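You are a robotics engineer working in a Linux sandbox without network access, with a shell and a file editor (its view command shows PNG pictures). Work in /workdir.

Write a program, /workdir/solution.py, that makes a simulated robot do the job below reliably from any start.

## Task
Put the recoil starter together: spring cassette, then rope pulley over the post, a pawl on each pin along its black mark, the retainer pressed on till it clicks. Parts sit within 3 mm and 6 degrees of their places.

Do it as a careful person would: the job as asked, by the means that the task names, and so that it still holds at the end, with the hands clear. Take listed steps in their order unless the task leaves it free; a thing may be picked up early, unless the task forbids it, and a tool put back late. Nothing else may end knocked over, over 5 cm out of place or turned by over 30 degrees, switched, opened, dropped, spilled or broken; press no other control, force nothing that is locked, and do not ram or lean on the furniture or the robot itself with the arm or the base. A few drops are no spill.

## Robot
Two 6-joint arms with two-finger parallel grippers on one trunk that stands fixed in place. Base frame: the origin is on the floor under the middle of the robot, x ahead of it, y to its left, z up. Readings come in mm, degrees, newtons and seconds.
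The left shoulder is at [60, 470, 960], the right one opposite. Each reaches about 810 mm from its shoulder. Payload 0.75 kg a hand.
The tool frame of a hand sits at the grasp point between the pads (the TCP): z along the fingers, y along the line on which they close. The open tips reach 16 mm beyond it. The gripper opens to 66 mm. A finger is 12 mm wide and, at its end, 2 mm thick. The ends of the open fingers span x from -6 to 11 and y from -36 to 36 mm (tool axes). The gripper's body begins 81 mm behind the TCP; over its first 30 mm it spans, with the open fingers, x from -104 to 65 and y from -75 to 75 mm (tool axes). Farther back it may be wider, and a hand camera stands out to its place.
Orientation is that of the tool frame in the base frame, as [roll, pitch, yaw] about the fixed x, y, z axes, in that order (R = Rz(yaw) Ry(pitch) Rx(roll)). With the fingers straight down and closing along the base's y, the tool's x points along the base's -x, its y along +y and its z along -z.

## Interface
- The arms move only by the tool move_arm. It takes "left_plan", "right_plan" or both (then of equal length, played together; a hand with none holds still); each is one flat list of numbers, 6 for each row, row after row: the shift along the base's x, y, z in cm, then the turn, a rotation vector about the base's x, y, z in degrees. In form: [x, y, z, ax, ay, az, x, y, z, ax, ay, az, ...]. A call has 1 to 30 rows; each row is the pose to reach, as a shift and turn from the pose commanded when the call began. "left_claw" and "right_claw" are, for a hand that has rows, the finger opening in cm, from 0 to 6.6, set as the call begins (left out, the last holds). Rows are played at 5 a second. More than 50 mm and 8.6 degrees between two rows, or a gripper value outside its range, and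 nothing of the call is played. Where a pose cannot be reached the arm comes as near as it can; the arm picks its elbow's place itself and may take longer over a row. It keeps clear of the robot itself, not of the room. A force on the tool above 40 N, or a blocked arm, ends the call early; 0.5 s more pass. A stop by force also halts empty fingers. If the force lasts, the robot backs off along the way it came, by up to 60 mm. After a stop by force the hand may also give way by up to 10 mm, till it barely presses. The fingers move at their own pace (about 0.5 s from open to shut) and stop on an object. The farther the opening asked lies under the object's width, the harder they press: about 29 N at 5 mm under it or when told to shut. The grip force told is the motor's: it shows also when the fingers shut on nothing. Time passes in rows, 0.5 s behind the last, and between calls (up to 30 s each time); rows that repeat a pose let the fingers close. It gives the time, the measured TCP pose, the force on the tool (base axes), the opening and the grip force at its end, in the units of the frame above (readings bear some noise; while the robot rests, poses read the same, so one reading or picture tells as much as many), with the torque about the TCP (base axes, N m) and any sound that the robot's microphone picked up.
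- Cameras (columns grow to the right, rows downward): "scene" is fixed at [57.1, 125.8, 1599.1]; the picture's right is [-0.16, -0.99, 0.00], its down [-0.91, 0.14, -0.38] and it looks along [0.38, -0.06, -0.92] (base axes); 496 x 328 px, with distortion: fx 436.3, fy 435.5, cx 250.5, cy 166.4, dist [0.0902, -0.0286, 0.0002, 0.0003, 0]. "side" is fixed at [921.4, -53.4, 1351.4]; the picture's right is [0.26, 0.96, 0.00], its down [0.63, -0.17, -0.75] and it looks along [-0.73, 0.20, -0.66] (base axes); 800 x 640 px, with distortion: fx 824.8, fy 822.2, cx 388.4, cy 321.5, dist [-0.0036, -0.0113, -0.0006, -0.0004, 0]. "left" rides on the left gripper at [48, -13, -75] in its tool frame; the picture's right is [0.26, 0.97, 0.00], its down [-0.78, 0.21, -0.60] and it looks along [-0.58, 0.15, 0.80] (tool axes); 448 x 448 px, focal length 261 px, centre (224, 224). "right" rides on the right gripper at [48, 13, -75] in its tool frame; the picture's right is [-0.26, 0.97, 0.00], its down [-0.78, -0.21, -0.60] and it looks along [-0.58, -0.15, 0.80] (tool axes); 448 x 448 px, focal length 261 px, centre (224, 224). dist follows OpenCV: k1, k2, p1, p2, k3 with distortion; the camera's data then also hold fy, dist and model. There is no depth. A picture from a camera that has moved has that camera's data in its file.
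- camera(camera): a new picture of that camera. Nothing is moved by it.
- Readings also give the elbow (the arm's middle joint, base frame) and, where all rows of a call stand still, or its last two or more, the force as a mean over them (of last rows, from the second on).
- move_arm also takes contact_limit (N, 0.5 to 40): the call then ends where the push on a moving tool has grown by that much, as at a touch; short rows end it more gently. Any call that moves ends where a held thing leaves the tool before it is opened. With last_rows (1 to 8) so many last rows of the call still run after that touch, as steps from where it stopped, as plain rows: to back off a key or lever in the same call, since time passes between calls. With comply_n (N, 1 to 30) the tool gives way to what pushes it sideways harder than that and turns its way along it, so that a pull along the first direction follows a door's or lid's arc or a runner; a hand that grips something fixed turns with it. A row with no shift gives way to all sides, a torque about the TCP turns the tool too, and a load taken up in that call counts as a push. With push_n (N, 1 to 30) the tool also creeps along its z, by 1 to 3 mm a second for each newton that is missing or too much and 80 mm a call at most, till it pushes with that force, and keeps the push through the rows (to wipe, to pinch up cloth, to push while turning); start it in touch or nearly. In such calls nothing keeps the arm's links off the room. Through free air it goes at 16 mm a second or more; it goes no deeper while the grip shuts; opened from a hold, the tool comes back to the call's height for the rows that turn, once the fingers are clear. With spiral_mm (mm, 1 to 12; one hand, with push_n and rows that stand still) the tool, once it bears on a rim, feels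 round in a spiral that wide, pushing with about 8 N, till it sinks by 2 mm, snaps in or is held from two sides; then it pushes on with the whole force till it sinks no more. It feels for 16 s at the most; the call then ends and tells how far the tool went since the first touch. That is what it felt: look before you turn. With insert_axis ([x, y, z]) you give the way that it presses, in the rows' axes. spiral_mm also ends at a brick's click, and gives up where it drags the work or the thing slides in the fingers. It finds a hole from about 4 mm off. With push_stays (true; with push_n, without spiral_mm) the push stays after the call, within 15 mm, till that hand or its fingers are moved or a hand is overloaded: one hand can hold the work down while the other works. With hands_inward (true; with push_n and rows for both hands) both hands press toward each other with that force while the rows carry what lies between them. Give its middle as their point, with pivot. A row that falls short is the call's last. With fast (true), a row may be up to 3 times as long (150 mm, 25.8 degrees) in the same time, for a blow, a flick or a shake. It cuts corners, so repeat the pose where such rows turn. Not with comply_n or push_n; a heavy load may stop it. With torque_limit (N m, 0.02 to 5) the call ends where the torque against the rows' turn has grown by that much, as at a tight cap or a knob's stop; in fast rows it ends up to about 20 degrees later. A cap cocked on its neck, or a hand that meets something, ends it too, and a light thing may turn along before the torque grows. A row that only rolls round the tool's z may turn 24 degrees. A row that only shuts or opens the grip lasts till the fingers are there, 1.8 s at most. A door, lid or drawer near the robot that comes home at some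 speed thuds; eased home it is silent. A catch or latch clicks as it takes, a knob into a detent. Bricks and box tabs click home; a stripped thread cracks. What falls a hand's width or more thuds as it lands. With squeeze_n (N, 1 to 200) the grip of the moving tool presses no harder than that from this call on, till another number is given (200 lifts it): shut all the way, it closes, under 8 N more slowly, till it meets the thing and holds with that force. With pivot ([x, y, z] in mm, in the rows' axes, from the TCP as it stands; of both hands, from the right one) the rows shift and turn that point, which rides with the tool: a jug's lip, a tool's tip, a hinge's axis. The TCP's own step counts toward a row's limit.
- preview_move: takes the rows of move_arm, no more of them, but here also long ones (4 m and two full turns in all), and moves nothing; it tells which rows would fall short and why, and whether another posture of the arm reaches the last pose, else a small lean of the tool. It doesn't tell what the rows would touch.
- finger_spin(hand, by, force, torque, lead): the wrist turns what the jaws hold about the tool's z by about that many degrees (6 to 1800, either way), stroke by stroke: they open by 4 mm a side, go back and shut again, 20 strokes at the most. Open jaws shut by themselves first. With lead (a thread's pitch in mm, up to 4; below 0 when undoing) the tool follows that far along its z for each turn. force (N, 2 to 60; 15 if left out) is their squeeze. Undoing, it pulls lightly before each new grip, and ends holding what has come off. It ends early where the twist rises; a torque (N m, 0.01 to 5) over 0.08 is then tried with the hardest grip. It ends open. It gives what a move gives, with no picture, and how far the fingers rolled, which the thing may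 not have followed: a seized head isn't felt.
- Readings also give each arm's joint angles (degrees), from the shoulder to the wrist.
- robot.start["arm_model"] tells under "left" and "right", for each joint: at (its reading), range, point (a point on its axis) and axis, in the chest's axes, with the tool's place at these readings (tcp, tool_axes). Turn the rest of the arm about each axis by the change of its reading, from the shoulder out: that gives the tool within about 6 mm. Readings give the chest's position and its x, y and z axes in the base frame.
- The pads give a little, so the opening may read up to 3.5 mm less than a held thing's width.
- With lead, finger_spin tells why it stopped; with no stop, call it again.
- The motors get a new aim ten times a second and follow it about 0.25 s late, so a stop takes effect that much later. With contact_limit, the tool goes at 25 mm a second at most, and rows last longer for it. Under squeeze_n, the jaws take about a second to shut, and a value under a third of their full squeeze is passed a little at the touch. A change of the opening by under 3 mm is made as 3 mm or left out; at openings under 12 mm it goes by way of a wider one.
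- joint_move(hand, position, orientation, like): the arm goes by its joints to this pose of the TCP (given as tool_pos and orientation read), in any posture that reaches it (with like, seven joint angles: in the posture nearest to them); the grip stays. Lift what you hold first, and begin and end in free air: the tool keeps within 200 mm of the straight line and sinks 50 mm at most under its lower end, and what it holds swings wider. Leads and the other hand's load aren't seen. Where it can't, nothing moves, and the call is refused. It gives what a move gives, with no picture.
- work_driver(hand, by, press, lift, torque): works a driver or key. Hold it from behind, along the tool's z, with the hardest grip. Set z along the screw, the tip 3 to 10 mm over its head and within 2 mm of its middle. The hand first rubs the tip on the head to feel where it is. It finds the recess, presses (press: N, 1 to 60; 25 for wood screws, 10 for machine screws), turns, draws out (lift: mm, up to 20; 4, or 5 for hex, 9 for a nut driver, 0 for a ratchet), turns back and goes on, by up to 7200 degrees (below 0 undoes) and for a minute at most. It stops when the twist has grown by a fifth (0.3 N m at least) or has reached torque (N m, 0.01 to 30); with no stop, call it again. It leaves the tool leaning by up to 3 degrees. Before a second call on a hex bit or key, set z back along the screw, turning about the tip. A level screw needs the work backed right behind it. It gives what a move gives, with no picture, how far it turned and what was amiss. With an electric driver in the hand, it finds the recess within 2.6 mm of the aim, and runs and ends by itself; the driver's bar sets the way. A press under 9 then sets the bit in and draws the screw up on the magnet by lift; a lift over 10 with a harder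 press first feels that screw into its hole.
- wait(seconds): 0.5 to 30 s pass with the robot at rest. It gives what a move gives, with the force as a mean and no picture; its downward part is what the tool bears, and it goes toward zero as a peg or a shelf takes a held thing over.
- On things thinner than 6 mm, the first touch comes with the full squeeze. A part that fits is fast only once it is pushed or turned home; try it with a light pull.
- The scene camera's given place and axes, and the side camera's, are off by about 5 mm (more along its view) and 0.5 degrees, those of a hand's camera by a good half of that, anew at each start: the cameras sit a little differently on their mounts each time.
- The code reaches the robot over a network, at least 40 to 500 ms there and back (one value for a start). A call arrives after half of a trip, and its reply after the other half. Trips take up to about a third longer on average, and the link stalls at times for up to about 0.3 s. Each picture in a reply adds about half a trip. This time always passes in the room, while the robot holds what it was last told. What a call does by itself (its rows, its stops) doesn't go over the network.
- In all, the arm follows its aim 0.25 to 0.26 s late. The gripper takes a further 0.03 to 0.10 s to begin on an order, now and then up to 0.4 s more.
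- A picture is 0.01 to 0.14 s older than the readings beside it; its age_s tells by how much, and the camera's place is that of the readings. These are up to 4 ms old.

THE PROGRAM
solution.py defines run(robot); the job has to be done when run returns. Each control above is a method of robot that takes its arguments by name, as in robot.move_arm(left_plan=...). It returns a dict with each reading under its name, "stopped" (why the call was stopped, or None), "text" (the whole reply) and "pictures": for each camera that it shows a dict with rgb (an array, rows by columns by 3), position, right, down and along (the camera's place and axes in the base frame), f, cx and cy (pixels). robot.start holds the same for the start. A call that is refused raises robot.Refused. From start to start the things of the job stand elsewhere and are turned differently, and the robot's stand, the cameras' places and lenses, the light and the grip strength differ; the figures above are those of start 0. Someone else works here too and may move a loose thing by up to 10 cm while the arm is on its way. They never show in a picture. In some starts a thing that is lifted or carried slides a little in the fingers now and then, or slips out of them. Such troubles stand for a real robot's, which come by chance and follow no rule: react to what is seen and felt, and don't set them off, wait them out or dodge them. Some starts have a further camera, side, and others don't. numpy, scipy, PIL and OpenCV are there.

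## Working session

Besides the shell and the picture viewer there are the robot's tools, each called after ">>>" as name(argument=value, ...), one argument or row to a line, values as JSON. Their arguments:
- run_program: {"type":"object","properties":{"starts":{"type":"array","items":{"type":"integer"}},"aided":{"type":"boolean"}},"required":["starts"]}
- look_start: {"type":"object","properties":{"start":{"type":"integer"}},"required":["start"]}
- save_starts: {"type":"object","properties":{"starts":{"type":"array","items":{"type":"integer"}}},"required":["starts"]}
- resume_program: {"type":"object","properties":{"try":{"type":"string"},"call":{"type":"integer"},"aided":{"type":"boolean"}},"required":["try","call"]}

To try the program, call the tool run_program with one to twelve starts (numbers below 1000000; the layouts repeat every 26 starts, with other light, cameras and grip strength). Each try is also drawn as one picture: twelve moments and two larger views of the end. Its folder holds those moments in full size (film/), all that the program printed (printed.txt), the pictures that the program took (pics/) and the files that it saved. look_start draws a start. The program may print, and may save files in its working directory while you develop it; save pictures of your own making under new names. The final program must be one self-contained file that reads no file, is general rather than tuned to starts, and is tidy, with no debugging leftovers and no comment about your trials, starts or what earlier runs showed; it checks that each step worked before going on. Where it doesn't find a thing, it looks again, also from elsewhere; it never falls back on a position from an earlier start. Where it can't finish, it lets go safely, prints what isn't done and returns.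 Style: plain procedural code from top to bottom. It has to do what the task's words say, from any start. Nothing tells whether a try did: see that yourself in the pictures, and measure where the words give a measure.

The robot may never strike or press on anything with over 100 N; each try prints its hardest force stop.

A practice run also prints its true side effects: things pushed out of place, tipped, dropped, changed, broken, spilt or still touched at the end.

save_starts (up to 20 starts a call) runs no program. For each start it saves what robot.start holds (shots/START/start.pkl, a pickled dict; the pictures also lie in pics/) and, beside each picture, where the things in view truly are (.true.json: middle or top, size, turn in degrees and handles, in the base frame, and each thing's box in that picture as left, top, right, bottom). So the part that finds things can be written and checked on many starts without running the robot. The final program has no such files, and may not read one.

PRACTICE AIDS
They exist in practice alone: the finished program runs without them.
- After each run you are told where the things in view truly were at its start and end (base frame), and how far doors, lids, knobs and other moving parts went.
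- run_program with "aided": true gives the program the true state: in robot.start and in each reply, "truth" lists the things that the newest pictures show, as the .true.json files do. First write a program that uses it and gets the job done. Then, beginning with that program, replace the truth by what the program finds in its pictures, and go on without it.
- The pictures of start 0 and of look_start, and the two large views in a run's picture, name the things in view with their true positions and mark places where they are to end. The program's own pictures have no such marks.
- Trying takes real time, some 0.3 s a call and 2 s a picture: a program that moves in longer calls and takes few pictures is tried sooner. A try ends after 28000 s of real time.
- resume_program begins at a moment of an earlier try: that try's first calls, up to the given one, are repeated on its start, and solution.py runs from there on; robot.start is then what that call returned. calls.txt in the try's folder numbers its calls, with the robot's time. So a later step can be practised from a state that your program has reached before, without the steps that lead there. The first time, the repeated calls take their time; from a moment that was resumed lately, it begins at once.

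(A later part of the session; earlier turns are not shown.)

```bash
cd /workdir/src && cat c_see.py e_plan.py
```

```text
# ------------------------------------------------------------------ the parts

BENCH_HEIGHT = 702.0        # first guess; each arm measures it
PIN_RADIUS, MARK_ANGLE = 17.0, 101.9
PAWL_HEAD, PAWL_TIP, PAWL_LENGTH = 6.15, 2.6, 19.0
PINS = [pose(yaw=turn) @ pose((PIN_RADIUS, 0, 23), MARK_ANGLE) for turn in (0, 180)]

# upright cylinders that make up each thing: x, y, radius, bottom, top
BODY = {
    "housing": [(0, 0, 66, 0, 23), (0, 72, 34, 0, 28), (0, 0, 7, 0, 55)],
    "post": [(0, 0, 7, 37, 46), (0, 0, 4.5, 46, 55)],
    "cassette": [(0, 0, 27.5, 0, 10)],
    "pulley": [(0, 0, 39, 0, 13.3), (0, 0, 26.6, 13, 23), (17, 0, 2.5, 23, 32), (-17, 0, 2.5, 23, 32)],
    "pawl": [(0, 0, 6.2, 0, 9), (7, 0, 5, 0, 9), (13, 0, 3.9, 0, 9), (19, 0, 2.7, 0, 9)],
    "retainer": [(0, 0, 21, 0, 3), (0, 0, 11, 3, 14)],
}

# An edge is a row of: point, tangent, outward direction, colour channel, sign of the
# channel's step outward (0: either), and the side of the thing on which it shows.
LIGHT, RED, WARM = 0, 1, 2
ANY, NEAR, FAR = 0, 1, -1


def outline(points, outward, z, channel, sign, side=ANY):
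    ones = np.ones(len(points))
    return np.c_[points, z * ones, -outward[:, 1], outward[:, 0], 0 * ones, outward, 0 * ones,
                 np.outer(ones, (channel, sign, side))]


def ring(radius, count):
    outward = heading((np.arange(count) + 0.5) * 360 / count)
    return radius * outward, outward


def teardrop(head, tip, length, frame=np.eye(4)):
    flank = np.degrees(np.arccos((head - tip) / length))
    shares = (np.arange(12) + 0.5) / 12
    angles = np.r_[flank + shares * (360 - 2 * flank), flank * np.linspace(-0.85, 0.85, 7),
                   [flank] * 12, [-flank] * 12]
    along = np.r_[np.zeros(12), np.ones(7), shares, shares][:, None]
    points = along * (length, 0) + (head + (tip - head) * along) * heading(angles)
    return points @ frame[:2, :2].T + frame[:2, 3], heading(angles) @ frame[:2, :2].T


def vents():
    along = np.array([39.4, 42.7, 46, 39.4, 42.7, 46, 36.1, 49.35])
    outward = np.array([(0, 1)] * 3 + [(0, -1)] * 3 + [(-1, 0), (1, 0)])
    points = np.c_[along, 1.53 * outward[:, 1]]
    turns = [pose(yaw=angle)[:2, :2].T for angle in range(0, 360, 15)]
    return np.vstack([points @ t for t in turns]), np.vstack([outward @ t for t in turns])


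def flanks(radius, heights, eye, channel):
    """The outlines of a dark upright cylinder as seen from the eye."""
    spread = np.degrees(np.arccos(min(1, radius / norm(eye[:2]))))
    return np.array([(*radius * out, z, 0, 0, 1, *out, 0, channel, 1, ANY)
                     for out in heading(bearing(eye) + np.array([spread, -spread])) for z in heights])


EDGES = {
    "housing": np.vstack([
        outline(*ring(55.7, 72), 22, RED, -1, FAR), outline(*ring(55.7, 72), 22, LIGHT, 0, NEAR),
        outline(*ring(52.1, 72), 22, LIGHT, 1, FAR), outline(*ring(52.1, 72), 22, LIGHT, 0, NEAR),
        outline(*vents(), 4, RED, 1), outline(*ring(3.3, 12), 55, LIGHT, 0)]),
    "cassette": np.vstack([
        outline(*ring(27.4, 72), 10.2, LIGHT, 0, FAR), outline(*ring(27.5, 72), 0, LIGHT, 0, NEAR),
        outline(*ring(7.6, 32), 10.2, LIGHT, 1)]),
    "pulley": np.vstack([
        outline(*ring(38.9, 60), 13.3, LIGHT, 0), outline(*ring(26.6, 48), 23, LIGHT, -1),
        outline(*ring(7.6, 20), 23, LIGHT, 1),
        *[outline(*teardrop(6.6, 3.0, 18.9, pin), 23, LIGHT, 1) for pin in PINS]]),
    "pawl": np.vstack([
        outline(*teardrop(PAWL_HEAD, PAWL_TIP, PAWL_LENGTH), 9.1, WARM, -1, FAR),
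        outline(*teardrop(PAWL_HEAD, PAWL_TIP, PAWL_LENGTH), 9.1, LIGHT, -1, NEAR),
        outline(*teardrop(PAWL_HEAD, PAWL_TIP, PAWL_LENGTH), 0, WARM, -1, NEAR),
        outline(*ring(2.92, 16), 9.1, LIGHT, 1)]),
    "retainer": np.vstack([
        outline(*ring(20.9, 56), 2.9, WARM, -1, FAR), outline(*ring(20.9, 56), 2.9, LIGHT, -1, NEAR),
        outline(*ring(20.9, 56), 0, WARM, -1, NEAR), outline(*ring(10.95, 32), 14, LIGHT, 0),
        outline(*ring(10.95, 32), 2.9, LIGHT, 1, NEAR), outline(*ring(4.95, 20), 14, LIGHT, 1)]),
}

# edges of the left hand's open fingers in the tool frame: from, to, outward, samples
FINGER_LINES = [
    ((10.09, -33.4, 14.47), (20.04, -40, -20.22), (1, 0, 0), 14),
    ((6.32, -32.83, 16.3), (0.38, -32.76, 16.3), (0, 1, 0), 6),
    ((-1.67, -33, 13.72), (-6.17, -33, -40.1), (-1, 0, 0), 14),
    ((8.67, 35.3, 16.49), (17.72, 40, -16.47), (1, 0, 0), 14),
    ((6.08, 32.66, 16.3), (0.32, 32.65, 16.3), (0, -1, 0), 6),
    ((-2.4, 33, 11.77), (-11.28, 33, -30.85), (-1, 0, 0), 14)]
EDGES["left"] = np.array([(*point, *np.subtract(b, a) / norm(np.subtract(b, a)), *out, LIGHT, 1, ANY)
                          for a, b, out, count in FINGER_LINES for point in np.linspace(a, b, count)])
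EDGES["right"] = EDGES["left"] * [1, -1, 1, 1, -1, 1, 1, -1, 1, 1, 1, 1]
FINGER = np.array([(-2, 0, 16.6), (8.5, 0, 16.6), (-2, 2.5, 16.6), (8.5, 2.5, 16.6),
                   (-13, 0, -42), (22, 0, -25), (22, 9, -20), (24, 28, -42), (-13, 28, -42)])


def visible_edges(kind, eye):
    """The edges of a thing that it does not hide itself from an eye in its own frame."""
    edges = EDGES[kind]
    if kind == "housing":
        edges = np.vstack([edges, flanks(7, np.linspace(7, 42, 12), eye, RED)])
    elif kind == "retainer":
        edges = np.vstack([edges, flanks(10.95, np.linspace(5, 12, 5), eye, LIGHT)])
    flat, z, sight = edges[:, :2], edges[:, 2:3], eye - edges[:, :3]
    facing = (sight * edges[:, 6:9]).sum(1) / norm(sight, axis=1)
    shown = np.choose(edges[:, 11].astype(int) + 1, [facing < -0.03, True, facing > 0.15])
    slope = sight[:, :2] / sight[:, 2:]
    if kind == "housing":
        shown &= (z[:, 0] > 21) | (norm(flat + slope * (22 - z), axis=1) < 51)
    for x, y, radius, bottom, top in {"housing": BODY["housing"][2:], "pulley": BODY["pulley"][1:],
                                      "retainer": BODY["retainer"][1:]}.get(kind, []):
        offset = flat - (x, y)
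        rise = -(offset * slope).sum(1, keepdims=True) / ((slope ** 2).sum(1, keepdims=True) + 1e-9)
        rise = np.clip(rise, np.maximum(bottom - z, 0), np.maximum(top - z, 0))
        shown &= ~((z[:, 0] < top - 1) & (norm(offset, axis=1) > radius + 0.7)
                   & (norm(offset + slope * rise, axis=1) < radius + 0.7))
    return edges[shown]


# ------------------------------------------------------------------ measuring in pictures

def prepare(raw):
    """A picture with its camera's pose, its colour channels and a mask of hidden pixels."""
    u, _, vt = np.linalg.svd(np.c_[raw["right"], raw["down"], raw["along"]])
    red, green, blue = cv2.split((raw["rgb"].astype(np.float32) / 255) ** 2.2)
    return SimpleNamespace(
        rgb=raw["rgb"], camera=rigid(u @ vt, raw["position"]), hidden=np.zeros(red.shape, np.uint8),
        focal=np.array([raw["f"], raw.get("fy", raw["f"])]), dist=raw.get("dist", (0, 0)),
        centre=np.array([raw["cx"], raw["cy"]]) - 0.5,
        channels=[(red + green + blue) / 3, red - (green + blue) / 2, red - blue])


def project(picture, frame, points):
    """The pixels of points that are given in a frame."""
    seen = carry_points(inv(picture.camera) @ frame, points)
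    flat = seen[..., :2] / np.maximum(seen[..., 2:], 1)
    square = np.minimum((flat ** 2).sum(-1, keepdims=True), 2)
    return flat * (1 + picture.dist[0] * square + picture.dist[1] * square ** 2) * picture.focal + picture.centre


def hide_hull(mask, pixels):
    hull = cv2.convexHull(np.round(pixels).astype(np.int32))
    cv2.fillConvexPoly(mask, hull, 1)
    cv2.polylines(mask, [hull], True, 1, 5)


def behind(picture, *things):
    """A copy of the picture in which what these things cover counts as hidden."""
    copy = SimpleNamespace(**{**vars(picture), "hidden": picture.hidden.copy()})
    for kind, frame in things:
        for x, y, radius, bottom, top in BODY[kind]:
            points = [(*point, z) for point in ring(radius, 24)[0] + (x, y) for z in (bottom, top)]
            hide_hull(copy.hidden, project(picture, frame, points))
    return copy


def hand_picture(arm):
    """A new picture of an arm's camera, with the fingers hidden."""
    picture = prepare(arm.robot.camera(camera=arm.side)["pictures"][arm.side])
    tool = tool_of(arm)
    picture.camera = tool @ arm.mount
    for way in (1, -1):
        finger = (FINGER + (0, arm.opening / 2, 0)) * (1, way, 1)
        hide_hull(picture.hidden, project(picture, tool, finger))
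    return picture


def edges_in_view(picture, kind, frame):
    """A thing's edges that can be seen, with their pixels and outward normals in the picture."""
    edges = visible_edges(kind, (inv(frame) @ picture.camera)[:3, 3])
    pixels, ahead, outside = (project(picture, frame, edges[:, :3] + step)
                              for step in (0, 0.01 * edges[:, 3:6], 0.01 * edges[:, 6:9]))
    normals = (ahead - pixels)[:, ::-1] * (-1, 1)
    normals /= norm(normals, axis=1, keepdims=True) + 1e-12
    normals[(normals * (outside - pixels)).sum(1) < 0] *= -1
    keep = ((pixels > 4) & (pixels < np.array(picture.hidden.shape[::-1]) - 5)).all(1)
    columns, rows = np.round(pixels[keep]).astype(int).T
    keep[keep] = picture.hidden[rows, columns] == 0
    return edges[keep], pixels[keep], normals[keep]


def seek_edges(picture, edges, pixels, normals, reach):
    """For each edge, how far along its normal the picture shows it, and how clearly."""
    steps, index = np.arange(-reach - 1, reach + 1.01, 0.5), np.arange(len(edges))
    samples = 0
    for aside in (-0.7, 0, 0.7):
        grid = (pixels + aside * normals[:, ::-1] * (-1, 1))[:, None] + normals[:, None] * steps[:, None]
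        samples += np.stack([cv2.remap(channel, grid.astype(np.float32), None, cv2.INTER_CUBIC)
                             for channel in picture.channels]) / 3
    profile = samples[edges[:, 9].astype(int), index]
    slope = (profile[:, 2:] - profile[:, :-2]) / (samples[LIGHT].mean(1, keepdims=True) + 0.01)
    slope = np.where(edges[:, 10:11] == 0, np.abs(slope), slope * edges[:, 10:11])
    middle = slope[:, 1:-1]
    merit = ((middle >= slope[:, 2:]) & (middle > slope[:, :-2])) * np.sqrt(np.maximum(middle, 0))
    best = (merit * np.exp(-0.5 * (steps[2:-2] / reach) ** 2)).argmax(1)
    before, peak, after = (slope[index, best + k] for k in range(3))
    found = merit.max(1) > 0
    offsets = steps[best + 2] + 0.25 * (before - after) / np.minimum(before - 2 * peak + after, -1e-9)
    return np.where(found, offsets, 0), np.where(found, peak, 0)


def fit(picture, kind, guess, doubt, reaches=(5, 3, 2, 2, 1.5, 1.5)):
    """Draw a thing's pose onto its edges in the picture. doubt tells how far each of the six
    numbers of the guess may be off. Gives the pose and the share of edges that agree."""
    frame = guess
    for reach in reaches:
        edges, pixels, normals = edges_in_view(picture, kind, frame)
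        if len(edges) < 20:
            return guess, 0.0
        offsets, strength = seek_edges(picture, edges, pixels, normals, reach)
        shift = np.stack([((project(picture, frame, edges[:, :3] + 0.01 * axis) - pixels) * normals).sum(1)
                          for axis in np.eye(3)], 1) / 0.01
        effect = np.c_[shift, np.radians(np.cross(edges[:, :3], shift))]
        pull, strayed = (0.4 * reach / np.array(doubt)) ** 2, to_vector(inv(guess) @ frame)
        trust, change = np.clip(strength / 0.15, 0, 1) * (strength > 0.03), np.zeros(6)
        for power in (1, 1, 1, 2, 2, 2):
            weights = trust / (1 + ((offsets - effect @ change) / (reach / 4)) ** 2) ** power
            change = np.linalg.solve(effect.T * weights @ effect + np.diag(pull),
                                     effect.T * weights @ offsets - pull * strayed)
        frame = frame @ from_vector(change)
    return frame, np.mean((np.abs(offsets - effect @ change) < 0.7) & (trust > 0))


def search(picture, kind, guess, span, yaws=(0,)):
    """Slide and turn a thing in its plane; gives the pose at which its edges match best."""
    light = cv2.GaussianBlur(picture.channels[LIGHT], (0, 0), 4) + 0.01
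    slopes = np.stack([np.dstack(np.gradient(cv2.GaussianBlur(channel, (0, 0), 1.6))[::-1])
                       for channel in picture.channels]) / light[..., None]
    slopes *= (picture.hidden == 0)[..., None] / np.sqrt((slopes ** 2).sum(-1, keepdims=True) + 0.0016)
    steps = np.linspace(-span, span, 2 * int(span / 1.2) + 1)
    shifts = np.array([(x, y, 0) for x in steps for y in steps])
    best, found = -np.inf, guess
    for yaw in yaws:
        frame = guess @ pose(yaw=yaw)
        edges, _, normals = edges_in_view(picture, kind, frame)
        if len(edges):
            pixels = np.round(project(picture, frame, edges[:, :3] + shifts[:, None])).astype(int)
            pixels = pixels.clip(0, np.array(light.shape[::-1]) - 1)
            match = (slopes[edges[:, 9].astype(int), pixels[..., 1], pixels[..., 0]] * normals).sum(-1)
            scores = np.where(edges[:, 10] == 0, np.abs(match) / 2, match * edges[:, 10]).sum(1) / (len(edges) + 20)
            if scores.max() > best:
                best, found = scores.max(), frame @ pose(shifts[scores.argmax()])
    return found


def find_mount(arm):
    """The camera's true place on the hand, from the edges of the open fingers."""
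    picture = prepare(arm.robot.camera(camera=arm.side)["pictures"][arm.side])
    tool = forward(arm.side, arm.joints)
    fits = [fit(picture, arm.side, tool @ pose((x, y, 0)), (4, 4, 4, 0.3, 0.3, 0.3), (10, 6, 4, 2, 1.5))
            for x in (0, -6, 6) for y in (0, -5, 5)]
    fingers, quality = max(fits, key=lambda found: found[1])
    return inv(fingers if quality > 0.7 else tool) @ picture.camera, quality


# ------------------------------------------------------------------ keeping clear

BEAM_FRONT, BEAM_TOP = 192.0, 836.0     # the robot's own crossbeam


def box_points(*spans):
    axes = [np.linspace(low, high, int((high - low) / 18) + 2) for low, high in spans]
    points = np.array(list(product(*axes)))
    return points[((points == points.min(0)) | (points == points.max(0))).sum(1) > 1]


HAND_POINTS = np.vstack([
    box_points((-32, 27), (-78, 78), (-115, -72)), box_points((-105, -55), (-25, 25), (-140, -86)),
    box_points((36, 64), (-24, 24), (-100, -72)),
    [(*point, z) for point in ring(45, 12)[0] for z in range(-120, -240, -25)]])
FINGER_POINTS = np.vstack([np.linspace(FINGER[a], FINGER[b], 5) for a, b in ((2, 8), (3, 7), (0, 4), (1, 5))]
                          + [box_points((-30, 27), (0, 28), (-70, -48))])


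def cylinders(things):
    """What the things take up, as rows of x, y, radius and top."""
    return np.array([(*carry_points(thing.pose, (x, y, 0))[:2], radius, thing.pose[2, 3] + top)
                     for thing in things for x, y, radius, _, top in BODY[thing.kind]]).reshape(-1, 4)


def hand_points(opening, load=None):
    """Points on the hand, in the tool frame; load is a held thing's kind and pose there."""
    finger = FINGER_POINTS + (0, opening / 2, 0)
    points = [HAND_POINTS, finger, finger * (1, -1, 1)]
    if load:
        for x, y, radius, bottom, _ in BODY[load[0]]:
            points.append(carry_points(load[1], np.c_[ring(radius, 12)[0] + (x, y), [bottom] * 12]))
    return np.vstack(points)


def clearance(world, tool, points, solids):
    """The least gap between the hand and the solids, the clutter and the robot's beam."""
    points = carry_points(tool, points)
    gap = np.maximum(points[:, 0] - BEAM_FRONT, np.abs(points[:, 2] - BEAM_TOP + 30) - 30).min()
    solids = np.vstack([solids, world.clutter])
    solids = solids[norm(solids[:, :2] - tool[:2, 3], axis=1) < solids[:, 2] + 220]
    if len(solids):
        beside = np.hypot(points[:, :1] - solids[:, 0], points[:, 1:2] - solids[:, 1]) - solids[:, 2]
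        gap = min(gap, np.maximum(beside, points[:, 2:] - solids[:, 3]).min())
    return gap


def strain(arm, tool):
    """How awkward a pose is for the arm; infinite where it cannot be taken."""
    q = joints_for(arm, tool)
    if (q < JOINT_LOW).any() or (q > JOINT_HIGH).any():
        return np.inf
    tilt = 180 - lean_of(tool)
    return (tilt / 20) ** 2 + (q[5] / 120) ** 2 + (q[3] / 40) ** 2 + max(0, 1 - (q[2] - 27) / 15)


def cost(world, arm, tool, points, solids):
    """Strain, plus a price for coming near anything."""
    price = strain(arm, tool)
    if price < np.inf:
        gap = clearance(world, tool, points, solids)
        price += 4 * max(0, 1 - gap / 25) ** 2 if gap > 3 else np.inf
    return price


def travel(world, arm, goal, but=()):
    """Go to a pose by a way that keeps the hand and its load clear of all but some things."""
    start = tool_of(arm)
    points = hand_points(arm.opening, arm.grasp and (arm.grasp.thing.kind, arm.grasp.pose))
    held = arm.grasp and arm.grasp.thing
    solids = cylinders([t for t in world.things if t is not held and not any(t is b for b in but)])
    margin = min(14, *(clearance(world, tool, points, solids) - 2 for tool in (start, goal)))
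    chance, best = np.random.default_rng(0), (-np.inf, None)
    for attempt in range(200):
        height = max(start[2, 3], goal[2, 3]) + (15 * attempt if attempt < 8 else chance.uniform(0, 200))
        stops = [raised(tool, height - tool[2, 3]) for tool in (start, goal)]
        if attempt >= 8:
            shift = pose((*chance.normal(0, 70, 2), 0))
            stops = [stops[0], *[shift @ stop for stop in stops if chance.random() < 0.7], stops[1]]
        stops = [stop for stop in stops if min(norm(stop - start), norm(stop - goal)) > 1] + [goal]
        tools = [tool for a, b in zip([start] + stops, stops) for tool in line(arm.side, a, b)]
        if min(joints_for(arm, tool)[2] for tool in tools) < min(20, arm.joints[2] - 1):
            continue
        best = max(best, (min(clearance(world, tool, points, solids) for tool in tools), stops),
                   key=lambda way: way[0])
        if best[0] >= margin:
            break
    if best[0] < min(margin, 2):
        raise Failure(f"no free way for the {arm.side} arm")
    arm.parked = False
    move(arm, *best[1])


def park(world, arm):
    if not arm.parked:
        out = np.sign(SHOULDER[arm.side][1])
        travel(world, arm, pose((380, out * 580, 1080), 0, 180))
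        arm.parked = True


def use(world, arm):
    """Get the other arm out of the way, and this one calibrated."""
    for other in world.arms:
        if other is not arm:
            park(world, other)
    if not arm.views:
        calibrate(world, arm)


# ------------------------------------------------------------------ looking closely

ON_BENCH = (10, 10, 1.5, 0.7, 0.7, 10)
YAWS = {"housing": range(-6, 9, 3), "pulley": range(-90, 90, 9), "pawl": range(-180, 180, 12)}


def viewpoint(world, arm, spot, yaw=None, back=65, height=95):
    """An easy pose from which the arm's camera sees a spot, near the given one."""
    outward = bearing(spot - SHOULDER[arm.side][:2])
    yaw = outward if yaw is None else yaw
    points, solids, options = hand_points(WIDE_OPEN), cylinders(world.things), []
    for turn, tilt, farther in product(range(-150, 180, 30), range(-30, 40, 10), (0, 40, 80, 130, 190)):
        place = spot - (back + farther) * heading(yaw + turn)
        tool = pose((*place, arm.table + height + 0.45 * farther), yaw + turn, 180 - tilt)
        x, y, depth = carry_points(inv(tool @ arm.mount), (*spot, arm.table))
        price = strain(arm, tool) / 3 + (turn / 45) ** 2 + farther / 40 + 12 * (y / depth - 0.1) ** 2
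        if price < np.inf and -0.5 < y / depth < 0.6:
            options.append((price, tool))
    for _, tool in sorted(options, key=lambda option: option[0]):
        if clearance(world, tool, points, solids) > 16:
            return tool
    raise Failure(f"the {arm.side} camera cannot get a view of {np.round(spot)}")


def refit(picture, kind, guess, span, doubt=ON_BENCH, yaws=None):
    """Search for a thing near a guess, then fit it."""
    return fit(picture, kind, search(picture, kind, guess, span, yaws or YAWS.get(kind, (0,))), doubt)


def solve_arm(arm):
    """Fit the joint offsets, the camera's mount and the housing's pose to the arm's views."""
    spread = np.array([0.2, 0.4, 0.4, 3, 3, 3, 0.5, 0.5, 0.7, 0.3, 0.3, 0.3])
    first = level(forward(arm.side, arm.views[0][0]) @ arm.first_mount @ arm.views[0][1])

    def errors(x):
        mount, housing, result = arm.first_mount @ from_vector(x[6:12]), first @ pose(x[12:15], x[15]), []
        for q, seen in arm.views:
            error = to_vector(inv(housing) @ forward(arm.side, q + x[:6]) @ mount @ seen)
            error[5] = (error[5] + 7.5) % 15 - 7.5
            result += [*error / (0.3, 0.3, 0.4, 0.15, 0.15, 0.15) * 190 / norm(seen[:3, 3])]
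        return np.r_[result, x[:12] / spread]

    solution = least_squares(errors, np.zeros(16))
    arm.offsets, arm.mount = solution.x[:6], arm.first_mount @ from_vector(solution.x[6:12])
    housing = first @ pose(solution.x[12:15], solution.x[15])
    arm.table = housing[2, 3]
    return housing, np.abs(solution.fun[:-12]).max()


def calibrate(world, arm):
    """Learn the arm's joint offsets from views of the housing from several sides."""
    housing = world.housing
    for turn, back, height in [(0, 85, 125), (65, 60, 95), (-65, 60, 95), (0, 45, 90)] * 3:
        spot = housing.pose[:2, 3]
        travel(world, arm, viewpoint(world, arm, spot, bearing(spot - SHOULDER[arm.side][:2]) + turn, back, height))
        picture = hand_picture(arm)
        seen = sight_housing(world, arm, picture)
        if seen is None:
            continue
        arm.views.append((arm.joints, inv(picture.camera) @ seen))
        found, worst = solve_arm(arm)
        if worst > 4:
            arm.views = arm.views[-1:]
            found, worst = solve_arm(arm)
        housing.pose = found
        note('view', len(arm.views), arm.offsets, found[:3, 3], yaw_of(found), 'worst', worst)
        if len(arm.views) == 4:
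            return
    arm.views = []
    raise Failure(f"the {arm.side} camera has not seen the housing well enough")
```

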